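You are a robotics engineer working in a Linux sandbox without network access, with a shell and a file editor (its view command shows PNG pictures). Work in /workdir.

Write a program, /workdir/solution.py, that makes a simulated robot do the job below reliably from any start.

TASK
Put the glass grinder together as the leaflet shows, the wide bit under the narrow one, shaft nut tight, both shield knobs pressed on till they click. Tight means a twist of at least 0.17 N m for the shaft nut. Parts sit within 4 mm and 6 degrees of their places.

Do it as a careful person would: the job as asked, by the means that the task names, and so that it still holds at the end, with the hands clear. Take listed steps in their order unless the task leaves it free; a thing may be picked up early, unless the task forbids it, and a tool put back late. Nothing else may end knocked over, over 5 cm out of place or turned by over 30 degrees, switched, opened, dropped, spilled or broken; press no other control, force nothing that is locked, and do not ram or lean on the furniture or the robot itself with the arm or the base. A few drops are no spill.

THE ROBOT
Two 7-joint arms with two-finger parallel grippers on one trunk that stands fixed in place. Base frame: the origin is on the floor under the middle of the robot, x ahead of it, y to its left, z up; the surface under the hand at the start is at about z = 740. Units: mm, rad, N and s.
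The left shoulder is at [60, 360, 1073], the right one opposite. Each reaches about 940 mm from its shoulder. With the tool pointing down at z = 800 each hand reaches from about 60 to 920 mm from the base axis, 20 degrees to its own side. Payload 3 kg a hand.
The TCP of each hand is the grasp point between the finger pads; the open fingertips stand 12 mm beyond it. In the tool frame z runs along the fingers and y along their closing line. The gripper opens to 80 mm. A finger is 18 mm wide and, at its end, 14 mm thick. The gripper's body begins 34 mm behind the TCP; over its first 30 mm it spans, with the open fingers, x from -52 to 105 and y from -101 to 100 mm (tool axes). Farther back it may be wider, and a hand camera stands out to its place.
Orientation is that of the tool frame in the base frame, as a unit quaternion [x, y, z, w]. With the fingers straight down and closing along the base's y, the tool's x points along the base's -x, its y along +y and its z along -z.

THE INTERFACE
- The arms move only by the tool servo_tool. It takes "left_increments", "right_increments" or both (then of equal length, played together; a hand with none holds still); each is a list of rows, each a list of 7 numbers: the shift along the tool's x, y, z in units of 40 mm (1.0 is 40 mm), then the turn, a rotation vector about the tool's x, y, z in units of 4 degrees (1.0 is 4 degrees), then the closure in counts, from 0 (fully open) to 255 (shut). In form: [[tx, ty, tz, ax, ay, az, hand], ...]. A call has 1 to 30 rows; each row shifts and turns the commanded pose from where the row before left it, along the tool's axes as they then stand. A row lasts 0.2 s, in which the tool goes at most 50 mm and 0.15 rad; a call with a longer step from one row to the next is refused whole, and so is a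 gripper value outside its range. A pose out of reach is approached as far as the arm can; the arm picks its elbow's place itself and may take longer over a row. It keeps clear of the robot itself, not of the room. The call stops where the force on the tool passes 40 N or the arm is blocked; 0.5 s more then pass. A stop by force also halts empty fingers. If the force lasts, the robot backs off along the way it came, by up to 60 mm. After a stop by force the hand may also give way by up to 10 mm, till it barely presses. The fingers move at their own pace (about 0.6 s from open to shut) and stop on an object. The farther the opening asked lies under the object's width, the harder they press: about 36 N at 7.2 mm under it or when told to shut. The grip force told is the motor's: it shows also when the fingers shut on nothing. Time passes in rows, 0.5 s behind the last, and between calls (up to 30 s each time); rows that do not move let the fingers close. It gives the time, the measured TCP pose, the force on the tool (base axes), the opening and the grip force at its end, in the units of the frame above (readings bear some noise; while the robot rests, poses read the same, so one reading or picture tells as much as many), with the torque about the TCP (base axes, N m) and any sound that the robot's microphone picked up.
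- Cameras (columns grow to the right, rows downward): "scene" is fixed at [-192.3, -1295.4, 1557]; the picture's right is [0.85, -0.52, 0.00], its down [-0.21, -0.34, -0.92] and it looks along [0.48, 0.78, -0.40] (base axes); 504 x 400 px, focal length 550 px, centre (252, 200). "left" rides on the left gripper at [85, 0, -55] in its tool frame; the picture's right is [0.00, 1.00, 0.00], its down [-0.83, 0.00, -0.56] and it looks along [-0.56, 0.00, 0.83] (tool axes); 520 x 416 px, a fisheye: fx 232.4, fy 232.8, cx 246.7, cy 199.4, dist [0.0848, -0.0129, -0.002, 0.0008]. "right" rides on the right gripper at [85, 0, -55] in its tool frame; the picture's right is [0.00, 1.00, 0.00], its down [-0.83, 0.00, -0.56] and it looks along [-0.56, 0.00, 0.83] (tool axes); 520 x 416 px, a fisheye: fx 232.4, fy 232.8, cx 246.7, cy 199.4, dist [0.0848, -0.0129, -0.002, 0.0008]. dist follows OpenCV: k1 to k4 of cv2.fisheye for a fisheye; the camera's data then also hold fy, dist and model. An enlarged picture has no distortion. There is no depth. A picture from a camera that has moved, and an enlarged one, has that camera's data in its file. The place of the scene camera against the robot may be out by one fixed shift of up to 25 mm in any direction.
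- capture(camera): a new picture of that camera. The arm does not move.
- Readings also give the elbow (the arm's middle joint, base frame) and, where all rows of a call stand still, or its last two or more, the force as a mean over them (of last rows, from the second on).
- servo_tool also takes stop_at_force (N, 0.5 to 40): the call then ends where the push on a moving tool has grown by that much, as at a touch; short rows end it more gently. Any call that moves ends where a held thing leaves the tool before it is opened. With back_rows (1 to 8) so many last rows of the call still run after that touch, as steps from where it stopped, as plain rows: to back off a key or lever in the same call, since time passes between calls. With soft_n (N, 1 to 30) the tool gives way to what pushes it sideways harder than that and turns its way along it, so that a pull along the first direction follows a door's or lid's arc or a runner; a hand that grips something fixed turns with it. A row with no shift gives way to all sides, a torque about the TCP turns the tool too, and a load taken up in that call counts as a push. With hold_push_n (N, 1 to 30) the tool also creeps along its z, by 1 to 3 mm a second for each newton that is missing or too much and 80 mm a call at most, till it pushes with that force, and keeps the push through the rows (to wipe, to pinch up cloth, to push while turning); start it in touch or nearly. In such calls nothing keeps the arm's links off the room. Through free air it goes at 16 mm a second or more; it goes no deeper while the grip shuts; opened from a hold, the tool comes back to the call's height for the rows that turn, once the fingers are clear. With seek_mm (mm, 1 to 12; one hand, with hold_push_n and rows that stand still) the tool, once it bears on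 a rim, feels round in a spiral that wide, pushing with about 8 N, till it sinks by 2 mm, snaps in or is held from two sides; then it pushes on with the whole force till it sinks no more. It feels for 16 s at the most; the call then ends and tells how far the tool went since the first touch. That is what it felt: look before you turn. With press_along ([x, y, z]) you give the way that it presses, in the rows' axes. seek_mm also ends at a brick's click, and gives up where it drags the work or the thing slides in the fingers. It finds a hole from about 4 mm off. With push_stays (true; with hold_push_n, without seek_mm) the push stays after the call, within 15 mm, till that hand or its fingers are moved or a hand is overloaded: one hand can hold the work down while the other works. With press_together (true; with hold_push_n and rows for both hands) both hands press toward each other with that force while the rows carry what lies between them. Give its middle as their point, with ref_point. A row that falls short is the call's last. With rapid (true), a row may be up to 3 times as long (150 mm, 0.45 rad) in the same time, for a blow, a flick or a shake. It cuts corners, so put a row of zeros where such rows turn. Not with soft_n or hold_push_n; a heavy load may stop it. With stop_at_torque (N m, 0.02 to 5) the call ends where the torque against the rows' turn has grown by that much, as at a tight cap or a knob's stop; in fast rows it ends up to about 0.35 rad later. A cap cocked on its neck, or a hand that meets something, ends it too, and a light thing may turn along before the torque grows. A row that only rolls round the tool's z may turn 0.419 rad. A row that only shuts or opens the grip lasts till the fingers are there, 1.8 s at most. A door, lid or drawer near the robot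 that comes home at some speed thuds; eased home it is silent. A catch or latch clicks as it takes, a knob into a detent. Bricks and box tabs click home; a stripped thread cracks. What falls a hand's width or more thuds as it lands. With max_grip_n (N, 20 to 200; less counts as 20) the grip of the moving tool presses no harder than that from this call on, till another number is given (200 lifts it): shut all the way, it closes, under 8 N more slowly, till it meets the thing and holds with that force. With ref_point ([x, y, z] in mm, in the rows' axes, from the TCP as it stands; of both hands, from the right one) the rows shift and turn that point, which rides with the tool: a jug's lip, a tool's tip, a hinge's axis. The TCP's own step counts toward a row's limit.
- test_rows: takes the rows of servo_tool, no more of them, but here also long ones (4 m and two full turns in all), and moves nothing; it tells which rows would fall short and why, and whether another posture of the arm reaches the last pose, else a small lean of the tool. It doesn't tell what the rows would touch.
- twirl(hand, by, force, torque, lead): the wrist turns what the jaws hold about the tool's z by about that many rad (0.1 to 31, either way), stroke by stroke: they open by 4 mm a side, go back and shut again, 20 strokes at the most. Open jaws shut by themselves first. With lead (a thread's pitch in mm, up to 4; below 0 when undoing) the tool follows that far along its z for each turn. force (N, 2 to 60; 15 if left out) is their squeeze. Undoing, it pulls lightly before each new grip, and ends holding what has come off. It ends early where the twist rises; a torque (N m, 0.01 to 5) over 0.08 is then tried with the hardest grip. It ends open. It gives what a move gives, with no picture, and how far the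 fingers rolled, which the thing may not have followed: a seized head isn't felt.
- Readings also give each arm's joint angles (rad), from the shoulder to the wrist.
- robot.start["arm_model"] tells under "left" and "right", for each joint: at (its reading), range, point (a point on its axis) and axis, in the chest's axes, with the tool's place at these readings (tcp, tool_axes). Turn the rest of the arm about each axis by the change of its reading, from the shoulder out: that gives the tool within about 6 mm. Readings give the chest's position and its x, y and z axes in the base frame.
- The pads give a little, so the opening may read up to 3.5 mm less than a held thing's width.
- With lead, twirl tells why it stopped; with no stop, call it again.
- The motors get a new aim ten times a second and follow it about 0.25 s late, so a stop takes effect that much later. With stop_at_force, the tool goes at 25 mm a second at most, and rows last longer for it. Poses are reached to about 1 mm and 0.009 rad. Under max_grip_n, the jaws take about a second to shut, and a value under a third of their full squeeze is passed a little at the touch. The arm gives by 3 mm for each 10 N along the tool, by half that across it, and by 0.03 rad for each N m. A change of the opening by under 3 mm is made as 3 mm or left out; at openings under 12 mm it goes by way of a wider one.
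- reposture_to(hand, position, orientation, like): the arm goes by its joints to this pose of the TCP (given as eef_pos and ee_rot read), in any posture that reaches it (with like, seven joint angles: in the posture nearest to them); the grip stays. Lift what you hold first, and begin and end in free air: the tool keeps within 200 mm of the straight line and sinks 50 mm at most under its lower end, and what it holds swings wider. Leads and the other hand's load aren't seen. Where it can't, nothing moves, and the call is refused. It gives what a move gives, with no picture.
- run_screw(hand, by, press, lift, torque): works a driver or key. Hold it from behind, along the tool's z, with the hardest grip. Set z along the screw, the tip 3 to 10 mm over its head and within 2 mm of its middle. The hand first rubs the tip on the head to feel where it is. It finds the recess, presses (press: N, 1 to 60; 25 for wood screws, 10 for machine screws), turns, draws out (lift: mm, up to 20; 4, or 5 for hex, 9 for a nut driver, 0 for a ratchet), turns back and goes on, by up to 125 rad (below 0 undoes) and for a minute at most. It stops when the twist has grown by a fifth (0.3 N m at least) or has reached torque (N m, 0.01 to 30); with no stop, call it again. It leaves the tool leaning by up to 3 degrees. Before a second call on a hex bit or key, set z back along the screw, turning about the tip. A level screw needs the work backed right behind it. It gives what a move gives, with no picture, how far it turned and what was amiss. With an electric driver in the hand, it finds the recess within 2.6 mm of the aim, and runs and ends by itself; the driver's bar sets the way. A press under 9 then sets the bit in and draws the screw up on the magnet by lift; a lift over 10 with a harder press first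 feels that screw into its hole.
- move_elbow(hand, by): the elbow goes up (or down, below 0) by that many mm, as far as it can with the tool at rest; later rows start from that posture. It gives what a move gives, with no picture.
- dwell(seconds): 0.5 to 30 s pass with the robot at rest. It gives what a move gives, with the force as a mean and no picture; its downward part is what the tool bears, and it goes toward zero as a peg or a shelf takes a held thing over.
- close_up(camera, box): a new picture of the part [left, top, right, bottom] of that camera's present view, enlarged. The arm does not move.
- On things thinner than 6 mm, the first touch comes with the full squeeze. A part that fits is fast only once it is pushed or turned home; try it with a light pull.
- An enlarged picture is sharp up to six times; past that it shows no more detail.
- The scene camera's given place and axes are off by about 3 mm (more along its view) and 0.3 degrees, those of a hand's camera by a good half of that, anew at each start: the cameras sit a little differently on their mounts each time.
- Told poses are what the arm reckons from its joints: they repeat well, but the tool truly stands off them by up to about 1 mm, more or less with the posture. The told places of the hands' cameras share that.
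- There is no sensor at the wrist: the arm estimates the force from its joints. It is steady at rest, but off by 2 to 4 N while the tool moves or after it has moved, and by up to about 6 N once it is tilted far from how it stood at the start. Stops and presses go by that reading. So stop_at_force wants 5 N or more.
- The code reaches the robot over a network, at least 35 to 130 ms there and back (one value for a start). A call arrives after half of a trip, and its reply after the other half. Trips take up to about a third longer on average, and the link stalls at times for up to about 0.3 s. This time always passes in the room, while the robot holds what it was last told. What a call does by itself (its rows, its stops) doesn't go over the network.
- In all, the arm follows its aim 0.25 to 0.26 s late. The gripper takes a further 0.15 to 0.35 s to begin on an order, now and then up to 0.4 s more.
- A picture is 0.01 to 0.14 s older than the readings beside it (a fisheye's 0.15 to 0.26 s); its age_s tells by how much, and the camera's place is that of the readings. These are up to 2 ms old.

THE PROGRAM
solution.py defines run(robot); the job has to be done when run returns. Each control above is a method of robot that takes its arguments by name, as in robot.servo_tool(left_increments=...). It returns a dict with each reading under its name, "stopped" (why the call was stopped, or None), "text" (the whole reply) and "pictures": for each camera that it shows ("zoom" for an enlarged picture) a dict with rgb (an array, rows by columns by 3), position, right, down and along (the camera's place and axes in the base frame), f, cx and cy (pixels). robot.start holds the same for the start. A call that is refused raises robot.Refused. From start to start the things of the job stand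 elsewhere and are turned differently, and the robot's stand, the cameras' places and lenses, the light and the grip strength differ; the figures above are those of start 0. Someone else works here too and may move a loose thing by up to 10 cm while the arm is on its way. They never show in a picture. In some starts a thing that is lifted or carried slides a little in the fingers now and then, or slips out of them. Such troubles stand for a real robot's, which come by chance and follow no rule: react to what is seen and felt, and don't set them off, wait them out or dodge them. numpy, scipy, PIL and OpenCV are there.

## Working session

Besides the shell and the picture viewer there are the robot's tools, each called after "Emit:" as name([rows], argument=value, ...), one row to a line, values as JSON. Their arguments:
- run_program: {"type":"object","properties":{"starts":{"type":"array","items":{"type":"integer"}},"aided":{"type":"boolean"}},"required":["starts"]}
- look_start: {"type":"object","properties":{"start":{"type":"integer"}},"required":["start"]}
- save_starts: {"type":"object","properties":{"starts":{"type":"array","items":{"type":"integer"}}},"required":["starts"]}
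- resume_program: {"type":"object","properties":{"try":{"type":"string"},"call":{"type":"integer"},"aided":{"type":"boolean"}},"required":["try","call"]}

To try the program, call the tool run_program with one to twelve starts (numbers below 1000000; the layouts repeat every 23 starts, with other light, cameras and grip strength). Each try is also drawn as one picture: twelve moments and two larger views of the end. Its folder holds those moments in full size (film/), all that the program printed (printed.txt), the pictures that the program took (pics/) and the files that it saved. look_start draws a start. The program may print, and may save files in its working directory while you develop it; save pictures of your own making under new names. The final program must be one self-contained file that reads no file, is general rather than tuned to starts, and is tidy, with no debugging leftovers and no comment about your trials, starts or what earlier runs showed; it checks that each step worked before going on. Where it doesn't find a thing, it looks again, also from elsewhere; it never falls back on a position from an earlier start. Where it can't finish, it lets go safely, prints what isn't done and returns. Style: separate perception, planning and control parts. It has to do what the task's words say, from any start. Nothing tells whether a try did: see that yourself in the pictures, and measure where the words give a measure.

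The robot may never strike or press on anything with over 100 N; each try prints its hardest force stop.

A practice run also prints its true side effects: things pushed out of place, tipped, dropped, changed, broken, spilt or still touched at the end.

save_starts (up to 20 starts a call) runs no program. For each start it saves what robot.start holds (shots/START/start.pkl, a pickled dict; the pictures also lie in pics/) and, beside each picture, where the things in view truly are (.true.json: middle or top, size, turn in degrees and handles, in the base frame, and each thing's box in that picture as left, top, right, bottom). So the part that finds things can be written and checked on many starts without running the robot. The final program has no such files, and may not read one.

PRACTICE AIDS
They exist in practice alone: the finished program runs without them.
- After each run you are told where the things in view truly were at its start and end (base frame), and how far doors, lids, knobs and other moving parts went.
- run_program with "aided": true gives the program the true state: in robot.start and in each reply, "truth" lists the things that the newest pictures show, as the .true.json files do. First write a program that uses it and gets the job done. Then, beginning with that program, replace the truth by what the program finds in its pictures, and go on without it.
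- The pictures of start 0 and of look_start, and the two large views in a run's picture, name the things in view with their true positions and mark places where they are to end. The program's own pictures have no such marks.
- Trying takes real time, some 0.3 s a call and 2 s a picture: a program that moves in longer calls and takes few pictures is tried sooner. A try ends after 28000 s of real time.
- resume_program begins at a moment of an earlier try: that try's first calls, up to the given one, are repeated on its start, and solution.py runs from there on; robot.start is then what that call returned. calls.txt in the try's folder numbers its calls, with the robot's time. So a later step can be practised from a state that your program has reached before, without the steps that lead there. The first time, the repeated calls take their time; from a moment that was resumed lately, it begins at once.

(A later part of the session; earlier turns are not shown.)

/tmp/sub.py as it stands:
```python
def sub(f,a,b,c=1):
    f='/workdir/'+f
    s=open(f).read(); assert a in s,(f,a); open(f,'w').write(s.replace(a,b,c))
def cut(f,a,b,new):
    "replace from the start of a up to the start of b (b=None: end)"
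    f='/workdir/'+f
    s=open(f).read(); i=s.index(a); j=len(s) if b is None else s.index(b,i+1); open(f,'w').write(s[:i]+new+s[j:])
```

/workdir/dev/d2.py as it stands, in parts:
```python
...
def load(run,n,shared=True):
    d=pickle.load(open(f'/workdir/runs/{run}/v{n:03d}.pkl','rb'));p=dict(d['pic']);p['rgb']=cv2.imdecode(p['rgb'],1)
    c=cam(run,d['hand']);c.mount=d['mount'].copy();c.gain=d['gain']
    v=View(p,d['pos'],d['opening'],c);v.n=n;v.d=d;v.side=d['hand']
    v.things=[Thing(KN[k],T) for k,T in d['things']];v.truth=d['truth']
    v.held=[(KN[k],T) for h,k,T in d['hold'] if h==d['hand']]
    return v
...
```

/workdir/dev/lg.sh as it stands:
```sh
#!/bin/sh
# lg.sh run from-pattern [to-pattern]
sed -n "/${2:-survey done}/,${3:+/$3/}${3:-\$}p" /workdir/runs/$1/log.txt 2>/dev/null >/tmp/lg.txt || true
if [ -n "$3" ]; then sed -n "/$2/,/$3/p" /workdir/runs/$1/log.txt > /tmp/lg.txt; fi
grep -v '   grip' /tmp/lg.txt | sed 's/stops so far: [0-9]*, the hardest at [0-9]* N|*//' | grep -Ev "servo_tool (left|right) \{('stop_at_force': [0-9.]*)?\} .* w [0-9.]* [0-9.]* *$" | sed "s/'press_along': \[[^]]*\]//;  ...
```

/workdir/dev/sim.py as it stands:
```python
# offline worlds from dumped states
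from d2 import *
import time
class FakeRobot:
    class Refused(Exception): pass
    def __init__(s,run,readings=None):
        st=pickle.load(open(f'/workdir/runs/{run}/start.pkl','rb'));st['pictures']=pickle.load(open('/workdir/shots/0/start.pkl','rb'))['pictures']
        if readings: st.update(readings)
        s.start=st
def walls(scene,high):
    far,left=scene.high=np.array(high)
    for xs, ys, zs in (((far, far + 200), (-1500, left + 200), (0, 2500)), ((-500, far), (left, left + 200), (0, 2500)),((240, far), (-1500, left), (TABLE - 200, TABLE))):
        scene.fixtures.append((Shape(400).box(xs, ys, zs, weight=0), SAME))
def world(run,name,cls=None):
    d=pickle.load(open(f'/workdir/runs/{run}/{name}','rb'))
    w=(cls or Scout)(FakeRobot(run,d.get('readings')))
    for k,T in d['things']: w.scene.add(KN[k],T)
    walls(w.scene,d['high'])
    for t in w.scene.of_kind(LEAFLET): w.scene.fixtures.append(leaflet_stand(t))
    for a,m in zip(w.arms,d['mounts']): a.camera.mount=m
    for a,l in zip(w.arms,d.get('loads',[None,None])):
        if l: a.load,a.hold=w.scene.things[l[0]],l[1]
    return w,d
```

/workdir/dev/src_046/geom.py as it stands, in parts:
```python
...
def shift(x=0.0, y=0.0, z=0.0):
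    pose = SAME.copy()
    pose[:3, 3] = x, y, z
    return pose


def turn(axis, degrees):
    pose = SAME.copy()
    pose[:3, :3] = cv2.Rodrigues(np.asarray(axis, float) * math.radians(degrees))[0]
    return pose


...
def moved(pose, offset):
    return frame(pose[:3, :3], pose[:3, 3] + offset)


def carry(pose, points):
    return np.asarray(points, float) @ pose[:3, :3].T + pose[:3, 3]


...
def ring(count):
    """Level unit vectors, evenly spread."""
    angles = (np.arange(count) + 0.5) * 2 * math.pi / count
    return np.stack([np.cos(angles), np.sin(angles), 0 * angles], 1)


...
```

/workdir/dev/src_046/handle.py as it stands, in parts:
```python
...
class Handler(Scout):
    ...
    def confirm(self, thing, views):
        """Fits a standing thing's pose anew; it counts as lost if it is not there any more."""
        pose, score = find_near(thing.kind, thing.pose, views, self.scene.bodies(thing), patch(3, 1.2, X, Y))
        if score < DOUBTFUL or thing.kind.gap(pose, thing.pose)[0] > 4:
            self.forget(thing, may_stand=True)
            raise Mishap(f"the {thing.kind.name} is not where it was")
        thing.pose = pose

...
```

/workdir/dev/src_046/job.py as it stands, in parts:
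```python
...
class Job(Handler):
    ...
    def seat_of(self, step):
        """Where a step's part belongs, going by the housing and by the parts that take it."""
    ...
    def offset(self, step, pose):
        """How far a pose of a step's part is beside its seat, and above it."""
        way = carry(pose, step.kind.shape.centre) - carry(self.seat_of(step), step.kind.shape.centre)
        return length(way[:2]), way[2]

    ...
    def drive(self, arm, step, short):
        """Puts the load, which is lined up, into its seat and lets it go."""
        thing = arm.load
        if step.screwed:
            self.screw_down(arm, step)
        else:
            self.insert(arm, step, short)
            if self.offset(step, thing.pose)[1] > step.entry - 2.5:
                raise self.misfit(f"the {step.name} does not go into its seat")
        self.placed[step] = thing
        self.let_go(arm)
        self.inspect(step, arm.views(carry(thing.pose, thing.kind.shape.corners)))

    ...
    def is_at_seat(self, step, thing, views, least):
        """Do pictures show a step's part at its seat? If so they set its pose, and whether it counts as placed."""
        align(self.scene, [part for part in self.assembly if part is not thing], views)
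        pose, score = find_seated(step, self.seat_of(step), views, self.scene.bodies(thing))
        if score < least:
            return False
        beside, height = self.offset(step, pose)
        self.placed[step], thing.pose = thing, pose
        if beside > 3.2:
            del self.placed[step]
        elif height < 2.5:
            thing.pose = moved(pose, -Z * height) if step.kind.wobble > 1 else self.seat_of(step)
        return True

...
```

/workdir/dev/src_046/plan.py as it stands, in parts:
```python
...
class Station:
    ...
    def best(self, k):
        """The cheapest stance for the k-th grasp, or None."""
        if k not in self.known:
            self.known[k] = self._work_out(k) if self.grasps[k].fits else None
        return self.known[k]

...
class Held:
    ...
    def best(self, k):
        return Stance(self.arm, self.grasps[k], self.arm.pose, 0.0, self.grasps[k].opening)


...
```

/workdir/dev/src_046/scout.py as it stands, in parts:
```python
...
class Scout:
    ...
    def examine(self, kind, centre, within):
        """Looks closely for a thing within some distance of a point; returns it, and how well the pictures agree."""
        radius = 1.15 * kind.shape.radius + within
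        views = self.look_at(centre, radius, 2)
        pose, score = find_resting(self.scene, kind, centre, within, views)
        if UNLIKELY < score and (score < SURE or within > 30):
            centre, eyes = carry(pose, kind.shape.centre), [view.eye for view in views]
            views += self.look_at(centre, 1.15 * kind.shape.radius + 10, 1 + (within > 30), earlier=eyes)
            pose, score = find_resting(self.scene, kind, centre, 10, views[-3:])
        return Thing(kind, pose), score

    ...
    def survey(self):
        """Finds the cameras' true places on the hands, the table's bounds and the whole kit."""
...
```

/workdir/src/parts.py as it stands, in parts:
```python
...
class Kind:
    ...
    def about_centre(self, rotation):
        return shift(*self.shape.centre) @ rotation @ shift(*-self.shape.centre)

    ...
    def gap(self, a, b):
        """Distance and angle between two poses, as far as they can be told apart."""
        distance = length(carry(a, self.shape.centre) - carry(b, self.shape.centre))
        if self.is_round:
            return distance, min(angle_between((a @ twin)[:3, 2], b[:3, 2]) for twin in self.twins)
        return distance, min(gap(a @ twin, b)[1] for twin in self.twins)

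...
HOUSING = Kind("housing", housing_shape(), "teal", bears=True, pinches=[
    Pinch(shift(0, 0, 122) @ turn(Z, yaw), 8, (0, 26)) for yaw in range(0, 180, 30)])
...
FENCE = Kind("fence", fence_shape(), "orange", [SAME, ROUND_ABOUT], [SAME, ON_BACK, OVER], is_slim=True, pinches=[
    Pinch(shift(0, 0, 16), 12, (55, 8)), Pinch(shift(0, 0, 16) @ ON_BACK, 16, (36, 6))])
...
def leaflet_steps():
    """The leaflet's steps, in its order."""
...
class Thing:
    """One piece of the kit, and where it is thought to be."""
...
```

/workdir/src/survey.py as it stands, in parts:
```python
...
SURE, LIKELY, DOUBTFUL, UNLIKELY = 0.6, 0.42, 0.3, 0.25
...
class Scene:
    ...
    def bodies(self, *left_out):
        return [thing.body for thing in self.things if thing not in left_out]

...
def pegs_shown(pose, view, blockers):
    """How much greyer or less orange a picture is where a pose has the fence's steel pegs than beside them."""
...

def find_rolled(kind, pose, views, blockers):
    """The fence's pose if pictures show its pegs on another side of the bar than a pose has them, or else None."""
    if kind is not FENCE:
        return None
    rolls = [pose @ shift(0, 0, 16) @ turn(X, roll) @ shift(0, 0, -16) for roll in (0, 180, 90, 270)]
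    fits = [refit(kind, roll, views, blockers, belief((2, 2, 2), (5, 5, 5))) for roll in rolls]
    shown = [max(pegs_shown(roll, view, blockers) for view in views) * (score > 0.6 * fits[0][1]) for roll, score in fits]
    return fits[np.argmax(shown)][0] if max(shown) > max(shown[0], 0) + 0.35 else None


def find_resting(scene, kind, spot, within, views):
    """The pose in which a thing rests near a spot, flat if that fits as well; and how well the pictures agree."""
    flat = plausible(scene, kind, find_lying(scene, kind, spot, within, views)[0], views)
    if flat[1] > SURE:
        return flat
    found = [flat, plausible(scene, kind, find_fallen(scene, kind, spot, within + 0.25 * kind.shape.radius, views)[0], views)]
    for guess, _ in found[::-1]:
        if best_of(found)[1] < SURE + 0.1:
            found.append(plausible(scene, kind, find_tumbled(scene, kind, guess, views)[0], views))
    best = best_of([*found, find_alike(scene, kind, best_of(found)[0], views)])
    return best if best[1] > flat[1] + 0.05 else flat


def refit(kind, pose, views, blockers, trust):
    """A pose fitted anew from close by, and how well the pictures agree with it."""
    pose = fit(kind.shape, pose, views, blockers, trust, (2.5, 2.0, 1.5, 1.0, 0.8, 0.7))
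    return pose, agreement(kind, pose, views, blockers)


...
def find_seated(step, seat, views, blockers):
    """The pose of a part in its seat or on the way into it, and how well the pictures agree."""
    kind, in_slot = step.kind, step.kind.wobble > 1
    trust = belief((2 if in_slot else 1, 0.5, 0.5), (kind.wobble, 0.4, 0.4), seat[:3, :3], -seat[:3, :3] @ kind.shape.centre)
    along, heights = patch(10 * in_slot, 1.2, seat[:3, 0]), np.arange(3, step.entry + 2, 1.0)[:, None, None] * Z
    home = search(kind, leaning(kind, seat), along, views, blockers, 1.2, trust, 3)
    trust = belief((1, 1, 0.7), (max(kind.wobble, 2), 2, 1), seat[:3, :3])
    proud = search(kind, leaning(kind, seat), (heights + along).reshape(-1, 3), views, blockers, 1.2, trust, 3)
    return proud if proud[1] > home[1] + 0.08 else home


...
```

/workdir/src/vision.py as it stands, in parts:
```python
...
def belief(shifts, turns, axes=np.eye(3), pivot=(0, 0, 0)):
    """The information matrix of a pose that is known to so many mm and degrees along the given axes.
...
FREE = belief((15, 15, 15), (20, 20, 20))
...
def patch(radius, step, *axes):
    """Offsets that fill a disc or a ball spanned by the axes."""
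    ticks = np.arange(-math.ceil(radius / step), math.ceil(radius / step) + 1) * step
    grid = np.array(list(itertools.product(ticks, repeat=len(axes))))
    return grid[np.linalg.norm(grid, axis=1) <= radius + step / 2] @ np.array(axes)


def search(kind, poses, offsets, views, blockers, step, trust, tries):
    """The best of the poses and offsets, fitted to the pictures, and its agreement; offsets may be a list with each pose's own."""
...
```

```bash
cd /workdir && cat > /tmp/ed.py <<'EOF'
from sub import *
cut('src/survey.py','def find_rolled(','def find_resting(','''def rolled_right(kind, pose, views, blockers):
    """A thing's pose as it is; but the fence's is rolled about its bar if pictures show the pegs on another side."""
    if kind is not FENCE:
        return pose
    rolls = [pose @ shift(0, 0, 16) @ turn(X, roll) @ shift(0, 0, -16) for roll in (0, 180, 90, 270)]
    fits = [refit(kind, roll, views, blockers, belief((2, 2, 2), (5, 5, 5))) for roll in rolls]
    shown = [max(pegs_shown(roll, view, blockers) for view in views) * (score > 0.6 * fits[0][1]) for roll, score in fits]
    return fits[np.argmax(shown)][0] if max(shown) > max(shown[0], 0) + 0.45 else pose


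''')
sub('src/scout.py','        return Thing(kind, pose), score','        return Thing(kind, rolled_right(kind, pose, views, self.scene.bodies())), score')
sub('src/handle.py','''patch(3, 1.2, X, Y))
        if score''','''patch(3, 1.2, X, Y))
        pose = rolled_right(thing.kind, pose, views, self.scene.bodies(thing))
        if score''')
EOF
PYTHONPATH=/tmp python3 /tmp/ed.py; cd dev; W=190 ./lg.sh 046_start35 state01 | head -48; python3 d2.py 046_start35 4 +390 74 75 76 77 78 79 80 81
```

```text
[69 c261 t418] ===== shaft seal state01_261.pkl cpu 24 real 263
[69 c261 t418] route shaft seal [604. -12. 758.] ('3.6', 'left', '[604. -12. 769.] yaw -45 lean 0', 'direct [680. 293. 865.] yaw -123 lean 0') 0.5s
[70 c266 t426] near shaft seal [603.9 -11.8 758.7] yaw -0.0 tilt 0.4 err [-0.1 0.2 0.7] d [-0.2 0.1 0.4 -0.1 -0.1 0.1] s 0.90 [69]
[71 c275 t437] held shaft seal d(tool) [0.7 0. 0.3 -0.2 -0.1 -0. ] err [-0.6 0.7 0.5] [70]
[71 c275 t437] route shaft seal [603. -11. 805.] ('0.1', 'left', '[604. -12. 817.] yaw -45 lean 0', 'direct [681. 293. 865.] yaw -3 lean 0')
[72 c278 t442] group housing d [0.4 0.1 1.4 -0. -0. 0.1] err [1. 0.1 1.4] s 0.79 [71]
[73 c279 t442] held shaft seal d(tool) [-0. -0. 0. -0. -0.1 -0. ] err [-0.7 0.2 0.9] [72]
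[74 c283 t446] held shaft seal d(tool) [0. 0. -0. 0. -0. 0.] err [-0.4 0.3 1.1] [73]
[74 c283 t446] group housing d [0. 0.1 -0. -0. 0. 0. ] err [1. 0.3 1.4] s 0.77 [71, 73]
[74 c292 t455] left f7.0 [682.1, 293.2, 904.0] F [0.2, -0.1, 0.3] w 22.0 29.9 stop 4: force
[74 c292 t455] lowered, left 37.4
[74 c293 t458] left {push: 28, , 'seek_mm': 3} [684.0, 293.0, 897.7] F [-0.2, 0.6, 2.8] w 21.7 28.9 went: [1.3, 0.1, -5.3]|stop 2: sank
[74 c294 t464] left {push: 28, , 'seek_mm': 3} [683.6, 293.0, 897.4] F [0.6, -0.1, 1.9] w 21.7 28.9 went: [-0.4, 0.0, -0.3]|stop 2: sank
[76 c302 t475] SEATED [0.8 60.2] s 0.37 TRUE off [2. -0. 61.] tilt 31 [74, 75]
[78 c310 t492] SEATED [1.1 61.2] s 0.33 TRUE off [2. -0. 61.] tilt 31 [74, 75, 76, 77]
[78 c310 t492] regrip ('left', '[679. 295. 842.] yaw 133 lean 45') 3.2s
[79 c315 t504] near shaft seal [681.7 293. 891.5] yaw -2.5 tilt 0.0 err [-0.3 0. 1.5] d [0.9 -0.3 -0.1 0. 0. -0. ] s 0.52 [78]
[79 c324 t514] left f7.0 [680.4, 294.8, 903.4] F [0.6, 0.4, 2.0] w 22.0 27.7 stop 2: force
[79 c324 t514] lowered, left 61.4
[79 c325 t521] left {push: 28, , 'seek_mm': 3} [680.3, 294.6, 902.0] F [2.9, -0.8, 1.2] w 22.0 27.3 went: [0.1, -0.3, -1.2]|stop 2: sank
[81 c332 t532] SEATED [1.5 59.8] s 0.36 TRUE off [2. -0. 61.] tilt 31 [79, 80]
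[83 c338 t542] SEATED [1.2 59.8] s 0.27 TRUE off [2. -0. 61.] tilt 31 [79, 80, 81, 82]
[83 c338 t542] MISHAP the shaft seal is not in its seat
[85 c345 t552] SEATED [0.8 59.8] s 0.38 TRUE off [2. -0. 61.] tilt 31 [83, 84]
[88 c354 t566] examine shaft seal [681.9 295.6 819. ] yaw 18.3 tilt 0.1 err [-0.1 2.6 -71. ] score 0.08 2.5s
[90 c360 t575] examine shaft seal [690.1 218.6 821.3] yaw -103.9 tilt 90.0 err [8.1 -74.4 -68.7] score 0.11 1.1s
[98 c386 t615] examine shaft seal [619. 372. 823.1] yaw 68.7 tilt 89.8 err [-63. 79. -66.9] score 0.05 0.9s
[100 c392 t624] examine shaft seal [682.5 321.7 827.8] yaw -171.0 tilt 90.0 err [0.5 28.7 -62.2] score 0.05 1.0s
[102 c399 t637] examine shaft seal [612.6 244.5 825.9] yaw 142.3 tilt 89.9 err [-69.4 -48.5 -64.1] score 0.06 1.0s
[102 c399 t637] NOT FOUND shaft seal
[122 c471 t738] examine shaft seal [635.9 373.5 824.5] yaw -91.5 tilt 90.0 err [-46.1 80.5 -65.5] score 0.08 1.2s
[124 c477 t747] examine shaft seal [577.8 376.8 820.3] yaw -18.4 tilt 73.2 err [-104.2 83.8 -69.7] score 0.05 0.9s
[126 c483 t756] examine shaft seal [681.4 319.1 826. ] yaw -111.2 tilt 90.0 err [-0.6 26.1 -64. ] score 0.07 1.1s
[128 c490 t766] examine shaft seal [612.3 242.6 825.8] yaw 36.6 tilt 89.9 err [-69.7 -50.4 -64.2] score 0.04 1.0s
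[128 c490 t766] NOT FOUND shaft seal
[134 c509 t794] MISHAP the right arm does not reach there
[143 c540 t846] MISHAP the left arm does not reach there
[146 c557 t884] examine shaft seal [837.7 192.5 753.2] yaw -109.3 tilt 80.8 err [155.7 -100.5 -136.8] score 0.13 1.1s
[148 c565 t899] examine shaft seal [691.8 115.5 753.2] yaw -91.4 tilt 90.2 err [9.8 -177.5 -136.8] score 0.05 1.0s
[150 c571 t908] examine shaft seal [734.2 218.8 827.2] yaw -38.9 tilt 113.8 err [52.2 -74.2 -62.8] score 0.12 1.0s
[152 c579 t924] examine shaft seal [772.1 244.7 822.5] yaw 179.2 tilt 90.1 err [90.1 -48.3 -67.5] score 0.05 1.2s
[152 c579 t924] NOT FOUND shaft seal
[152 c579 t924] MISHAP the shaft seal is nowhere to be seen
[154 c586 t935] SEATED [1.1 61.2] s 0.23 TRUE off [2. -0. 61.] tilt 31 [152, 153]
[156 c592 t943] examine shaft seal [681.4 294.5 818. ] yaw 6.4 tilt 0.1 err [-0.6 1.5 -72. ] score 0.13 1.3s
[158 c598 t952] examine shaft seal [714.1 232.3 818.4] yaw 0.3 tilt 0.0 err [32.1 -60.7 -71.6] score 0.18 1.3s
[166 c624 t990] examine shaft seal [617.9 385.3 822.7] yaw -89.6 tilt 78.4 err [-64.1 92.3 -67.3] score 0.13 1.1s
[168 c630 t1000] examine shaft seal [682.4 318.2 823.6] yaw -110.8 tilt 119.6 err [0.4 25.2 -66.4] score 0.12 1.1s
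```

View /tmp/m.png

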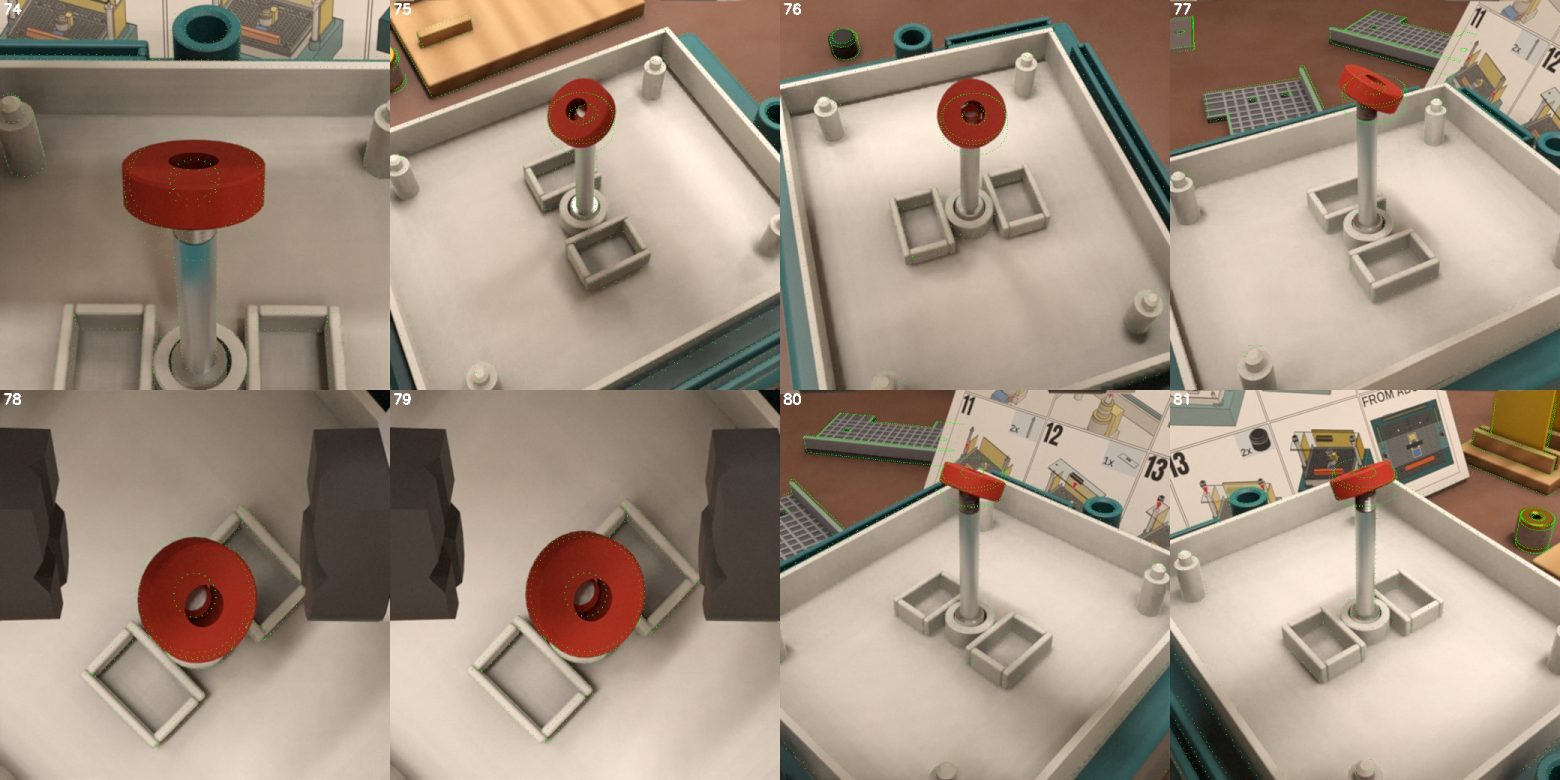

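```bash
cd /workdir/dev; for r in $(cd ../runs; ls -d 046_* 044_* 042_*); do echo -n "$r: "; W=200 ./lg.sh $r state01 state02 | grep -E "lowered|went|SEATED|MISHAP|push: 28" | head -12 | sed -E 's/^\[[^]]*\] //; s/.*went: (\[[^]]*\]).*/\1/; s/lowered, left/L/; s/SEATED (\[[^]]*\]).*tilt ([0-9]*).*/S\1t\2/; s/left \{push.*/P/; s/right \{push.*/P/; s/MISHAP the shaft seal/M/' | tr '\n' ' ' | cut -c1-210; echo; done
```

```text
042_start11: L 39.1 [-0.1, 0.4, -48.3] S[0.3 14.6]t0 L 15.3 [-0.1, -0.3, -16.7] S[0.1 1.3]t3 

042_start13: L 39.6 [0.2, -0.3, -47.2] S[0.7 17. ]t1 L 16.2 [-0.4, -0.7, -19.1] S[0.3 0.3]t0 

042_start14: 
042_start15: L 39.4 [0.2, 0.2, -47.2] S[0.6 17.2]t1 L 16.8 [-0.3, -0.1, -17.2] S[0.2 0.6]t0 

042_start18: L 0.1 L 40.3 [-0.2, 0.4, -54.4] S[0.7 9.2]t6 L 9.3 [-0.2, -0.6, -12.3] S[0.6 -0.3]t0 

042_start3: L 40.1 [-1.9, 0.3, -47.8] S[0.4 16.8]t0 L 15.6 [0.2, -0.2, -15.7] S[0.3 0.7]t0 

042_start7: L 37.8 [0.4, 1.2, -13.1] [-0.2, 0.0, -31.6] S[0.2 17.2]t1 L 17.0 [0.7, 0.9, -17.8] S[0.2 1.1]t0 

042_start8: M is not in the fingers L -0.3 L 40.7 [-1.5, 2.0, -49.2] S[0.5 16.4]t179 L 16.8 [-0.4, 0.0, -18.8] S[0.1 0.7]t180 

044_start1: L 39.0 [0.3, 0.8, -16.0] [-0.5, 0.1, -31.5] S[0.3 17. ]t2 L 17.1 [-0.1, 0.4, -17.4] S[0.4 0.6]t0 

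044_start10: L 40.7 [-2.4, -0.9, -48.0] S[0.6 17.2]t1 L 14.7 [0.0, 0.1, -15.5] S[0.3 0.9]t0 

044_start12: L 38.5 [-0.8, 0.3, -48.1] S[0.4 16.9]t4 L 16.2 [-0.2, 0.1, -17.6] S[0.5 0.3]t0 

044_start19: L 41.7 [1.5, 1.2, -48.2] S[0.3 17.2]t1 L 17.0 [-0.1, -0.1, -17.5] S[0.4 0.8]t0 

044_start20: L 36.8 [-0.4, -0.3, -42.3] S[0.2 17.2]t0 L 13.7 [-0.1, -0.1, -13.4] S[0.2 0.7]t0 

044_start21: L -0.8 L 42.8 [-0.7, 0.7, -50.3] S[0.2 15.7]t5 L 15.7 [-0.2, -0.2, -15.3] S[0.1 0.6]t0 

044_start22: L 40.9 [-2.2, -0.7, -49.2] S[0.4 16. ]t1 L 16.7 [0.2, 0.2, -16.1] S[0.2 0.7]t0 

044_start5: L 40.5 [-1.7, 1.0, -49.1] S[0.5 16.6]t3 L 17.2 [-0.1, -1.2, -17.3] S[0.4 1.6]t2 

046_start23: L 42.2 [-0.9, 2.7, -50.4] S[0.3 14.7]t0 L 13.5 [0.1, 0.0, -12.1] P S[0.2 0.4]t0 

046_start27: L 39.4 [0.6, 0.5, -10.9] [-0.3, -0.2, -36.4] S[0.6 16. ]t1 L 16.8 [0.1, -0.1, -16.9] S[0.2 0.8]t0 

046_start28: M is not in the fingers L 38.9 [-0.4, -0.1, -47.0] S[0.6 17.1]t1 L 17.4 [-0.3, 0.2, -18.0] S[0.1 1. ]t0 

046_start31: MISHAP no hand can move the shaft seal L -0.5 L 41.3 [-1.7, 1.7, -51.8] S[0.6 12.9]t176 L 12.7 [-0.3, 0.2, -13.3] S[0.5 0.2]t180 

046_start35: L 37.4 [1.3, 0.1, -5.3] [-0.4, 0.0, -0.3] S[0.8 60.2]t31 S[1.1 61.2]t31 L 61.4 [0.1, -0.3, -1.2] S[1.5 59.8]t31 S[1.2 59.8]t31 M is not in its seat S[0.8 59.8]t31 MISHAP the right arm does not reach there 

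046_start37: L 41.4 [-2.2, 0.1, -49.8] S[0.5 16.1]t1 L 14.9 [-0.5, -0.3, -16.9] S[0.3 1.1]t0 

046_start40: L -0.9 L 39.8 [-1.4, -0.2, -47.3] S[0.1 17.3]t0 L 16.9 [-3.5, -1.1, -19.0] S[0.7 0.6]t0 

046_start41: L 0.3 L -0.3 L 39.1 [-0.3, 0.2, -47.7] S[0. 16.7]t3 L 16.9 [0.0, -0.4, -16.8] S[0.2 0.4]t0 
```

```bash
cd /workdir && cat > /tmp/ed.py <<'EOF'
from sub import *
sub('src/survey.py','''    return proud if proud[1] > home[1] + 0.08 else home
''','''    best = proud if proud[1] > home[1] + 0.08 else home
    if best[1] > SURE or not (kind.is_round and kind.can_be_set_down):
        return best
    entering = moved(seat, Z * (step.entry - 3))
    slants = [entering @ kind.about_centre(turn(axis, tilt)) for tilt in (15, 30, 45) for axis in ring(10)]
    cocked = search(kind, slants, patch(7, 1.2, X, Y, Z), views, blockers, 1.2, FREE, 4)
    return cocked if cocked[1] > best[1] + 0.1 else best
''')
sub('src/survey.py','The pose of a part in its seat or on the way into it, and','The pose of a part in its seat, on the way into it or cocked at its entry, and')
cut('src/job.py','        pose, score = find_seated(','        elif height < 2.5','''        seat, blockers = self.seat_of(step), self.scene.bodies(thing)
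        pose, score = find_seated(step, seat, views, blockers)
        if score < least:
            return False
        self.placed[step], thing.pose = thing, rolled_right(step.kind, pose, views, blockers)
        beside, height = self.offset(step, pose)
        if beside > 3.2 or step.kind.gap(thing.pose, seat)[1] > 12:
            del self.placed[step]
''')
sub('src/job.py','if step.kind.wobble > 1 else self.seat_of(step)','if step.kind.wobble > 1 else seat')
sub('src/job.py','> step.entry - 2.5:','> step.entry - max(2.5, step.entry / 5):')
EOF
PYTHONPATH=/tmp python3 /tmp/ed.py; cd dev; cat > t53.py <<'EOF'
from d2 import *
import time
run=sys.argv[1];step=leaflet_steps()[int(sys.argv[2])]
for g in sys.argv[3:]:
    vs=[load(run,int(n)) for n in g.split(',')]
    H=[t for t in vs[0].things if t.kind is HOUSING][0]
    seat=H.pose@step.seat;t=time.time()
    p,s=find_seated(step,seat,vs,[o.body for o in vs[0].things if o.kind is not step.kind])
    print(g,carry(p,step.kind.shape.centre)-carry(seat,step.kind.shape.centre),'tilt %.0f s %.2f'%(step.kind.gap(p,seat)[1],s),'%.1fs'%(time.time()-t))
EOF
python3 t53.py 046_start35 1 74,75 74,75,76,77 79,80 79,80,81,82 83,84 152,153; grep -h "SEATED" ../runs/04[46]_*/log.txt | sed -E 's/.*\] s ([0-9.]*) .*/\1/' | sort -n | awk '{a[NR]=$1} END{print NR, a[1],a[5],a[10],a[20],a[40],a[int(NR/2)]}'
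```

```text
74,75 [ 1.46 -0.38 59.83] tilt 31 s 0.66 0.2s
74,75,76,77 [ 1.3  -0.66 59.75] tilt 31 s 0.62 0.5s
79,80 [ 0.94 -0.02 60.33] tilt 32 s 0.74 0.2s
79,80,81,82 [ 1.41 -0.03 60.1 ] tilt 35 s 0.66 0.5s
83,84 [ 1.67 -0.42 59.92] tilt 32 s 0.74 0.2s
152,153 [ 1.62 -0.33 60.06] tilt 31 s 0.72 0.2s
299 0.07 0.15 0.24 0.37 0.62 0.77
```

```bash
cd /workdir/dev; W=200 ./lg.sh 046_start31 "===== clear" | grep -v "examine\|  near\|  held\|group" | head -70
```

```text
[60 c211 t327] ===== clear
[60 c211 t327] route shaft seal [714. -7. 742.] None 3.0s
[60 c211 t327] route shaft seal [714. -7. 742.] None 2.4s
[60 c211 t327] room for shaft seal ('housing', array([60.6 , 44.19, 0. ]), ['wide bit']) 4.3s
[60 c211 t327] route wide bit [784. 40. 751.] None 3.0s
[60 c211 t327] MISHAP no hand can move the wide bit
[60 c212 t342] ===== clear
[60 c212 t342] route shaft seal [714. -7. 742.] None 3.0s
[60 c212 t342] route shaft seal [714. -7. 742.] None 2.4s
[60 c212 t342] room for shaft seal ('housing', array([60.6 , 44.19, 0. ]), ['wide bit']) 3.2s
[60 c212 t342] route wide bit [784. 40. 751.] None 2.6s
[60 c212 t342] MISHAP no hand can move the wide bit
[60 c213 t356] ===== clear
[60 c213 t356] route shaft seal [714. -7. 742.] None 2.1s
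[60 c213 t356] route shaft seal [714. -7. 742.] None 2.1s
[60 c213 t356] room for shaft seal ('housing', array([60.6 , 44.19, 0. ]), ['wide bit']) 2.5s
[60 c213 t356] route wide bit [784. 40. 751.] None 2.1s
[60 c213 t356] MISHAP no hand can move the wide bit
[60 c214 t366] ===== clear
[60 c214 t366] route shaft seal [714. -7. 742.] None 2.1s
[60 c214 t366] route shaft seal [714. -7. 742.] None 1.9s
[60 c214 t366] room for shaft seal ('housing', array([60.6 , 44.19, 0. ]), ['wide bit']) 2.5s
[60 c214 t366] route wide bit [784. 40. 751.] None 2.2s
[60 c214 t366] MISHAP no hand can move the wide bit
[60 c215 t377] ===== clear
[60 c215 t377] route shaft seal [714. -7. 742.] None 2.0s
[60 c215 t377] route shaft seal [714. -7. 742.] None 2.2s
[60 c215 t377] room for shaft seal ('housing', array([60.6 , 44.19, 0. ]), ['wide bit']) 2.9s
[60 c215 t377] route wide bit [784. 40. 751.] None 2.2s
[60 c215 t377] MISHAP no hand can move the wide bit
[60 c216 t389] ===== clear
[60 c216 t389] route shaft seal [714. -7. 742.] None 2.2s
[60 c216 t389] route shaft seal [714. -7. 742.] None 2.0s
[60 c216 t389] room for shaft seal ('housing', array([60.6 , 44.19, 0. ]), ['wide bit']) 2.6s
[60 c216 t389] route wide bit [784. 40. 751.] None 2.5s
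[60 c216 t389] MISHAP no hand can move the wide bit
[60 c216 t389] ===== clear
[60 c216 t389] route shaft seal [714. -7. 742.] None 2.3s
[60 c216 t389] route shaft seal [714. -7. 742.] None 2.0s
[60 c216 t389] room for shaft seal ('housing', array([60.6 , 44.19, 0. ]), ['wide bit']) 2.7s
[60 c216 t389] route wide bit [784. 40. 751.] None 2.1s
[60 c216 t389] MISHAP no hand can move the wide bit
[60 c216 t389] ===== clear
[60 c216 t389] route shaft seal [714. -7. 742.] None 2.2s
[60 c216 t389] route shaft seal [714. -7. 742.] None 1.9s
[60 c216 t389] room for shaft seal ('housing', array([60.6 , 44.19, 0. ]), ['wide bit']) 2.7s
[60 c216 t389] route wide bit [784. 40. 751.] None 2.3s
[60 c216 t389] MISHAP no hand can move the wide bit
[60 c216 t389] ===== clear
[60 c216 t389] route shaft seal [714. -7. 742.] None 2.0s
[60 c216 t389] route shaft seal [714. -7. 742.] None 1.7s
[60 c216 t389] room for shaft seal ('housing', array([60.6 , 44.19, 0. ]), ['wide bit']) 2.4s
[60 c216 t389] route wide bit [784. 40. 751.] None 2.3s
[60 c216 t389] MISHAP no hand can move the wide bit
[60 c216 t389] ===== clear
[60 c216 t389] route shaft seal [714. -7. 742.] None 2.0s
[60 c216 t389] route shaft seal [714. -7. 742.] None 1.8s
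[60 c216 t389] room for shaft seal ('housing', array([60.6 , 44.19, 0. ]), ['wide bit']) 2.7s
[60 c216 t389] route wide bit [784. 40. 751.] None 2.2s
[60 c216 t389] MISHAP no hand can move the wide bit
[60 c216 t389] ===== clear
[60 c216 t389] route shaft seal [714. -7. 742.] None 2.2s
[60 c216 t389] route shaft seal [714. -7. 742.] None 2.0s
[60 c216 t389] room for shaft seal ('housing', array([60.6 , 44.19, 0. ]), ['wide bit']) 2.6s
[60 c216 t389] route wide bit [784. 40. 751.] None 2.2s
[60 c216 t389] MISHAP no hand can move the wide bit
[60 c216 t389] ===== clear
[60 c216 t389] route shaft seal [714. -7. 742.] None 2.2s
[60 c216 t389] route shaft seal [714. -7. 742.] None 2.1s
[60 c216 t389] room for shaft seal ('housing', array([60.6 , 44.19, 0. ]), ['wide bit']) 2.5s
```

```bash
cd /workdir/dev; W=215 ./lg.sh 046_start31 state00 | grep -v "examine\|  near\|  held" | grep -n -i "room for\|f28\|MISHAP\|=====\|housing \[\|FAILED\|left the" | cut -c1-200 | head -50; cat t22.py; ls ../runs/046_start31/*.png ../runs/046_start31/state* | head -20
```

```text
1:[60 c216 t389] ===== water tray state00_216.pkl cpu 147 real 375
13:[70 c266 t487] ===== shaft seal state01_266.pkl cpu 149 real 431
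16:[70 c266 t487] room for shaft seal ('housing', array([13.9, 42.8, 0. ]), []) 4.3s
17:[72 c272 t502] near housing [655.3 130.6 815.2] yaw -90.0 tilt 0.8 err [0.3 0.6 0.2] d [0.1 0.2 -0.1 0.4 -0.7 -0. ] s 0.63 [70, 71]
18:[72 c282 t514] left f28.0 [653.4, 141.5, 859.5] F [3.6, 6.4, -1.4] w 8.0 41.0 stop 5: force
20:[75 c294 t533] housing housing [657.4 141.9 815.9] yaw -89.8 tilt 0.1 err [0.4 0.9 0.9] 
22:[75 c294 t533] MISHAP no hand can move the shaft seal
25:[75 c294 t533] room for shaft seal ('housing', array([26.35, 36.48, 0. ]), []) 5.6s
26:[77 c301 t555] near housing [657.6 141.3 815.3] yaw -89.9 tilt 0.1 err [0.6 0.3 0.3] d [0.2 -0.6 -0.6 -0.2 -0. -0. ] s 0.54 [75, 76]
27:[77 c307 t565] left f28.0 [679.0, 177.8, 861.0] F [0.6, 0.4, -1.8] w 0.0 31.9 stop 9: the held thing left the tool
29:[80 c318 t582] housing housing [673.8 167.9 815.1] yaw -89.0 tilt 0.2 err [0.8 0.9 0.1] 
54:[96 c431 t752] near housing [672.4 167.2 815.6] yaw -88.2 tilt 0.3 err [-0.6 0.2 0.6] d [-0.1 0.2 -0.4 -0.3 0.1 0.8] s 0.56 [95]
56:[99 c451 t784] housing housing [660.7 152.2 815.7] yaw -88.5 tilt 0.2 err [-0.3 0.2 0.7] 
57:[101 c457 t791] near housing [661.1 152.2 815.4] yaw -88.6 tilt 0.7 err [0.1 0.2 0.4] d [0.4 -0. -0.3 0.3 -0.5 -0.1] s 0.41 [99, 100]
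58:[101 c468 t804] left f28.0 [652.2, 141.5, 860.2] F [-3.1, -7.3, -1.0] w 8.0 40.9 stop 5: force
60:[104 c479 t822] housing housing [659. 142.8 815.7] yaw -88.1 tilt 0.0 err [-0. 0.8 0.7] 
61:[104 c479 t822] ===== filler block state02_479.pkl cpu 185 real 653
86:[122 c595 t986] ===== wick sponge state03_595.pkl cpu 189 real 754
104:[135 c673 t1115] ===== wide bit state04_673.pkl cpu 198 real 860
107:[135 c673 t1115] room for wide bit ('housing', array([-10.15, 28.23, 0. ]), []) 10.5s
108:[136 c677 t1137] near housing [659.2 143.2 815.4] yaw -88.2 tilt 0.1 err [0.2 1.2 0.4] d [1. 0.6 -0.5 0. 0.1 0. ] s 0.58 [135]
109:[136 c683 t1145] left f28.0 [648.5, 153.7, 876.6] F [-8.3, 6.4, 1.6] w 7.8 41.0 stop 5: force
111:[139 c694 t1161] housing housing [652.2 152.1 815.6] yaw -88.8 tilt 0.3 err [-6.8 10.1 0.6] 
113:[139 c694 t1161] MISHAP no hand can move the wide bit
116:[139 c694 t1161] room for wide bit ('housing', array([17.14, 24.62, 0. ]), []) 13.2s
117:[140 c698 t1191] near housing [652.8 151.5 815.4] yaw -88.8 tilt 0.5 err [-6.2 9.5 0.4] d [0.6 -0.6 -0.2 0.4 -0. 0. ] s 0.47 [139]
119:[143 c721 t1221] housing housing [663.4 165.2 815.5] yaw -90.1 tilt 0.2 err [4.4 23.2 0.5] 
121:[143 c721 t1221] MISHAP no hand can move the wide bit
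124:[143 c721 t1221] room for wide bit ('housing', array([-24.3 , -17.59, 0. ]), []) 13.8s
from sim import *
from job import *
def tl(tool): 
    l,y=lean_and_yaw(tool);return '%s yaw %.0f lean %.0f'%(tool[:3,3].round(),y,np.degrees(length(l)))
def desc(r): return r and ('%.1f'%r.cost,r.pick.arm.name,tl(r.pick.tool),'rest '+tl(r.rest.tool) if r.rest else 'handover' if r.take else 'drag '+tl(r.drag.tool) if r.drag else 'direct '+tl(r.place.tool))
def settled(kind, pose):
    ups = [(lie @ twin)[2, :3] for lie in kind.lies for twin in kind.symmetries]
    up = pose[:3, :3] @ max(ups, key=lambda up: up @ pose[2, :3])
    rotation = turn(unit(np.cross(up, Z)), angle_between(up, Z)) @ frame(pose[:3, :3], 0)
    return kind.resting(rotation, *carry(pose, kind.shape.centre)[:2], TABLE)
def tag(r): return r.pick.arm.name[0]+('r' if r.rest else 'h' if r.take else 'd' if r.drag else '')+'%.0f'%r.cost
def bring(w,th,tags,depth=0):
    r=w.route_for(None,th);group=None
    if not r and not depth:
        room=plan_room(w.arms,th,w.slidable(),w.scene)
        if not room: tags.append('NOROOM');return
        group,way,bl=room;w.reserved+=displaced(group,0)+displaced(group,way)
        for b in bl: tags.append('['+b.kind.name.split()[-1]);bring(w,b,tags,1)
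        tags.append('%s%s'%(group[0].kind.name,way[:2].round().astype(int).tolist()))
        for t in group: t.pose=moved(t.pose,way)
        r=w.route_for(None,th)
    if r: tags.append(tag(r));th.pose=settled(th.kind,r.rest.part)
    else: tags.append('FAIL')
    if group:
        if not plan_slide(w.arms,group,-way,w.obstacles(*group)): tags.append('NOBACK')
        for t in group: t.pose=moved(t.pose,-way)
def plan_all(run,name,verbose=False,w=None):
    w=w or world(run,name,Job)[0];out=[];imagined={}
    for step in w.steps:
        th=next((t for t in w.loose(step.kind) if t not in imagined),None);t=time.time()
        if th is None: continue
        if th.kind.can_be_set_down:
            bodies=w.scene.fixtures+[(t.kind.shape,imagined.get(t,t.pose)) for t in w.scene.things if t is not th]
            if not w.route_for(step,th,bodies):
                tags=[];bring(w,th,tags);out.append('OUT-%s:%s(%.0fs)'%(step.name.split()[-1],'>'.join(tags).replace(' ',''),time.time()-t))
        imagined[th]=w.seat_of(step)
    for step in w.steps:
        t=time.time();tags=[]
        if not w.loose(step.kind): out.append(step.name+':MISSING');continue
        for k in range(4):
            rs=[(w.route_for(step,th),th) for th in w.loose(step.kind)];ok=[x for x in rs if x[0]]
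            if not ok: tags.append('NONE');th=rs[0][1];break
            r,th=min(ok,key=lambda x:x[0].cost)
            if verbose: print(step.name,desc(r))
            tags.append(tag(r))
            if r.rest: th.pose=settled(th.kind,r.rest.part)
            elif r.drag: th.pose=r.drag.part
            else: break
        if step.short: tags.append('regrip' if plan_regrip(w.arms,step,w.seat_of(step),Space(w.obstacles(th))) else 'NOREGRIP')
        th.pose=w.seat_of(step);w.placed[step]=th
        out.append('%s:%s%s'%(step.name.split()[-1],'>'.join(tags),'(%.0fs)'%(time.time()-t) if time.time()-t>15 else ''))
    print(run,' '.join(out),flush=True)
if __name__=='__main__':
    for run in sys.argv[1:]: plan_all(run,'scene.pkl')
../runs/046_start31/film.png
../runs/046_start31/state00_216.pkl
../runs/046_start31/state01_266.pkl
../runs/046_start31/state02_479.pkl
../runs/046_start31/state03_595.pkl
../runs/046_start31/state04_673.pkl
../runs/046_start31/stateCC_211.pkl
../runs/046_start31/stateCC_212.pkl
../runs/046_start31/stateCC_213.pkl
../runs/046_start31/stateCC_214.pkl
../runs/046_start31/stateCC_215.pkl
../runs/046_start31/stateCC_216.pkl
```

```bash
cd /workdir/dev; W=230 ./lg.sh 046_start31 state04 | head -24 | cut -c1-215; python3 - <<'EOF'
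from d2 import *
for n in (130,135,136,137,138,139,142,143,146):
    v=load('046_start31',n);print(n,[(t['centre'],t.get('yaw')) for t in v.truth if t['name']=='grinder housing'],len(v.truth),v.d['call'])
EOF
python3 d2.py 046_start31 4 +390 135 136 139 143
```

```text
[135 c673 t1115] ===== wide bit state04_673.pkl cpu 198 real 860
[135 c673 t1115] route wide bit [784. 40. 751.] None 3.3s
[135 c673 t1115] route wide bit [784. 40. 751.] None 2.9s
[135 c673 t1115] room for wide bit ('housing', array([-10.15, 28.23, 0. ]), []) 10.5s
[136 c677 t1137] near housing [659.2 143.2 815.4] yaw -88.2 tilt 0.1 err [0.2 1.2 0.4] d [1. 0.6 -0.5 0. 0.1 0. ] s 0.58 [135]
[136 c683 t1145] left f28.0 [648.5, 153.7, 876.6] F [-8.3, 6.4, 1.6] w 7.8 41.0 stop 5: force
[139 c694 t1161] group housing d [-0.4 0.2 0.5 -0.1 -0.2 -0.1] err [-6.8 10.1 0.6] s 0.59 [136, 137, 138]
[139 c694 t1161] housing housing [652.2 152.1 815.6] yaw -88.8 tilt 0.3 err [-6.8 10.1 0.6] 
[139 c694 t1161] route wide bit [784. 40. 751.] None 3.4s
[139 c694 t1161] MISHAP no hand can move the wide bit
[139 c694 t1161] route wide bit [784. 40. 751.] None 4.2s
[139 c694 t1161] route wide bit [784. 40. 751.] None 3.5s
[139 c694 t1161] room for wide bit ('housing', array([17.14, 24.62, 0. ]), []) 13.2s
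[140 c698 t1191] near housing [652.8 151.5 815.4] yaw -88.8 tilt 0.5 err [-6.2 9.5 0.4] d [0.6 -0.6 -0.2 0.4 -0. 0. ] s 0.47 [139]
[143 c721 t1221] group housing d [-0. 0.5 0.2 -0.2 -0. -0.1] err [4.4 23.2 0.5] s 0.62 [140, 141, 142]
[143 c721 t1221] housing housing [663.4 165.2 815.5] yaw -90.1 tilt 0.2 err [4.4 23.2 0.5] 
[143 c721 t1221] route wide bit [784. 40. 751.] None 4.7s
[143 c721 t1221] MISHAP no hand can move the wide bit
[143 c721 t1221] route wide bit [784. 40. 751.] None 7.0s
[143 c721 t1221] route wide bit [784. 40. 751.] None 5.6s
[143 c721 t1221] room for wide bit ('housing', array([-24.3 , -17.59, 0. ]), []) 13.8s
[143 c722 t1221] Traceback (most recent call last):
 File "solution.py", line 3303, in run
 if not w.do(step) and step not in w.placed:
130 [([659.0, 142.0, 815.0], -88.0)] 16 656
135 [([659.0, 142.0, 815.0], -88.0)] 16 677
136 [([659.0, 142.0, 815.0], -88.0)] 16 688
137 [([659.0, 142.0, 815.0], -88.0)] 16 691
138 [([659.0, 142.0, 815.0], -88.0)] 16 694
139 [([659.0, 142.0, 815.0], -88.0)] 16 698
142 [([659.0, 142.0, 815.0], -88.0)] 16 721Traceback (most recent call last):
  File "<stdin>", line 3, in <module>
  File "/workdir/dev/d2.py", line 11, in load
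    d=pickle.load(open(f'/workdir/runs/{run}/v{n:03d}.pkl','rb'));p=dict(d['pic']);p['rgb']=cv2.imdecode(p['rgb'],1)
                  ~~~~^^^^^^^^^^^^^^^^^^^^^^^^^^^^^^^^^^^^^^^^^^
FileNotFoundError: [Errno 2] No such file or directory: '/workdir/runs/046_start31/v143.pkl'
Traceback (most recent call last):
  File "/workdir/dev/d2.py", line 36, in <module>
    show(sys.argv[1],[int(a) for a in sys.argv[4:]],int(sys.argv[2]),abs(int(sys.argv[3])),int(sys.argv[3])>0)
    ~~~~^^^^^^^^^^^^^^^^^^^^^^^^^^^^^^^^^^^^^^^^^^^^^^^^^^^^^^^^^^^^^^^^^^^^^^^^^^^^^^^^^^^^^^^^^^^^^^^^^^^^^^
  File "/workdir/dev/d2.py", line 22, in show
    v=load(run,n)
  File "/workdir/dev/d2.py", line 11, in load
    d=pickle.load(open(f'/workdir/runs/{run}/v{n:03d}.pkl','rb'));p=dict(d['pic']);p['rgb']=cv2.imdecode(p['rgb'],1)
                  ~~~~^^^^^^^^^^^^^^^^^^^^^^^^^^^^^^^^^^^^^^^^^^
FileNotFoundError: [Errno 2] No such file or directory: '/workdir/runs/046_start31/v143.pkl'
```

View /tmp/m.png

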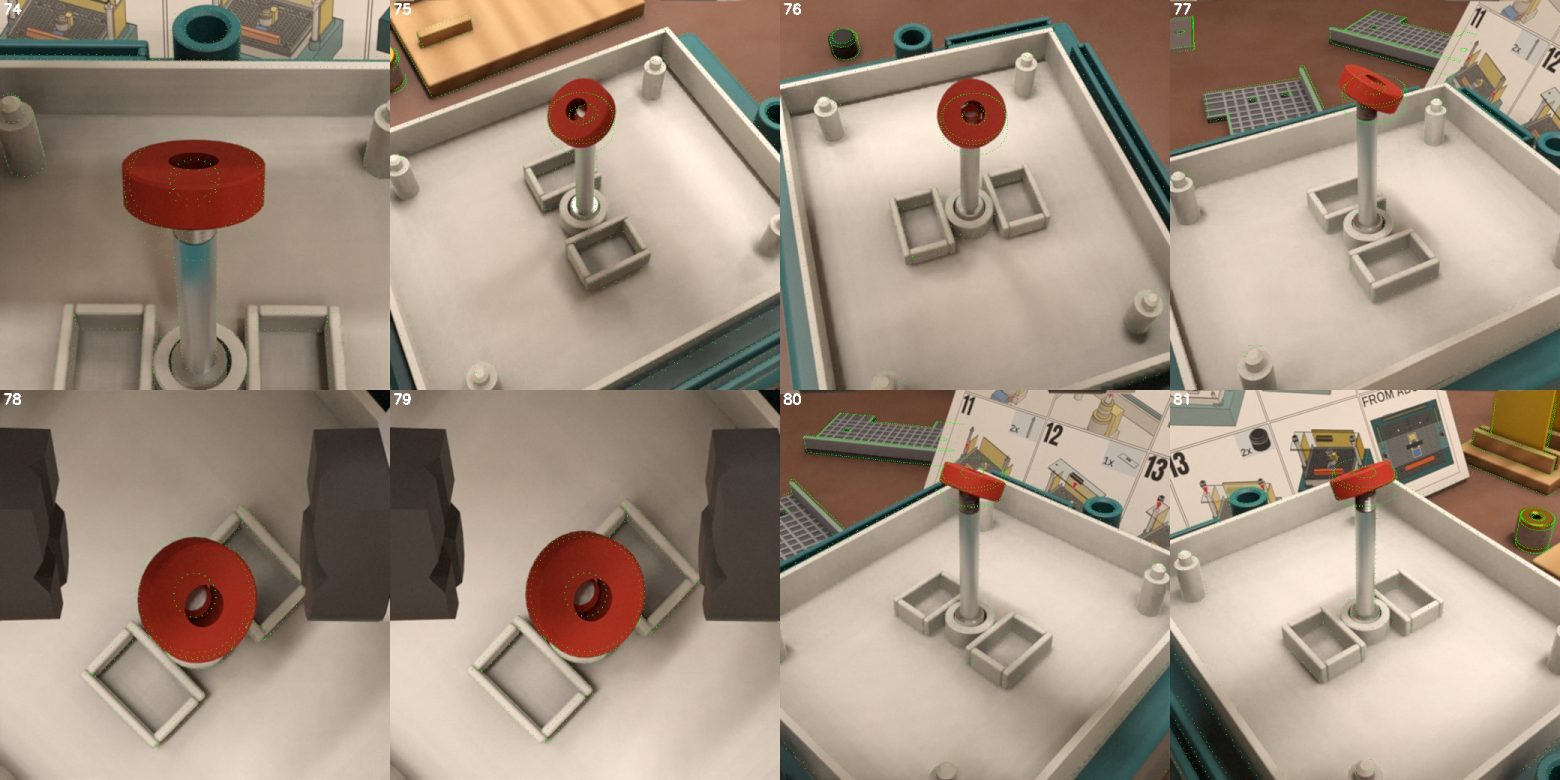

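```bash
cd /workdir/dev; python3 d2.py 046_start31 4 +390 135 136 139 142; tail -5 ../runs/046_start31/printed.txt | cut -c1-300; ls ../runs/046_start31 | grep -v "^v[0-9]" | tr '\n' ' '
```

```text
  File "solution.py", line 3182, in call
    if time.time()-DEV['t0']>DEV.get('cap',5000) or DEV.get('mish',0)>DEV.get('most',16): raise DevCap('dev cap')
                                                                                          ^^^^^^^^^^^^^^^^^^^^^^^
<run_path>.DevCap: dev cap

calls.txt film film.png log.txt pics printed.txt scene.pkl solution.py start.pkl state00_216.pkl state01_266.pkl state02_479.pkl state03_595.pkl state04_673.pkl stateCC_211.pkl stateCC_212.pkl stateCC_213.pkl stateCC_214.pkl stateCC_215.pkl stateCC_216.pkl 
```

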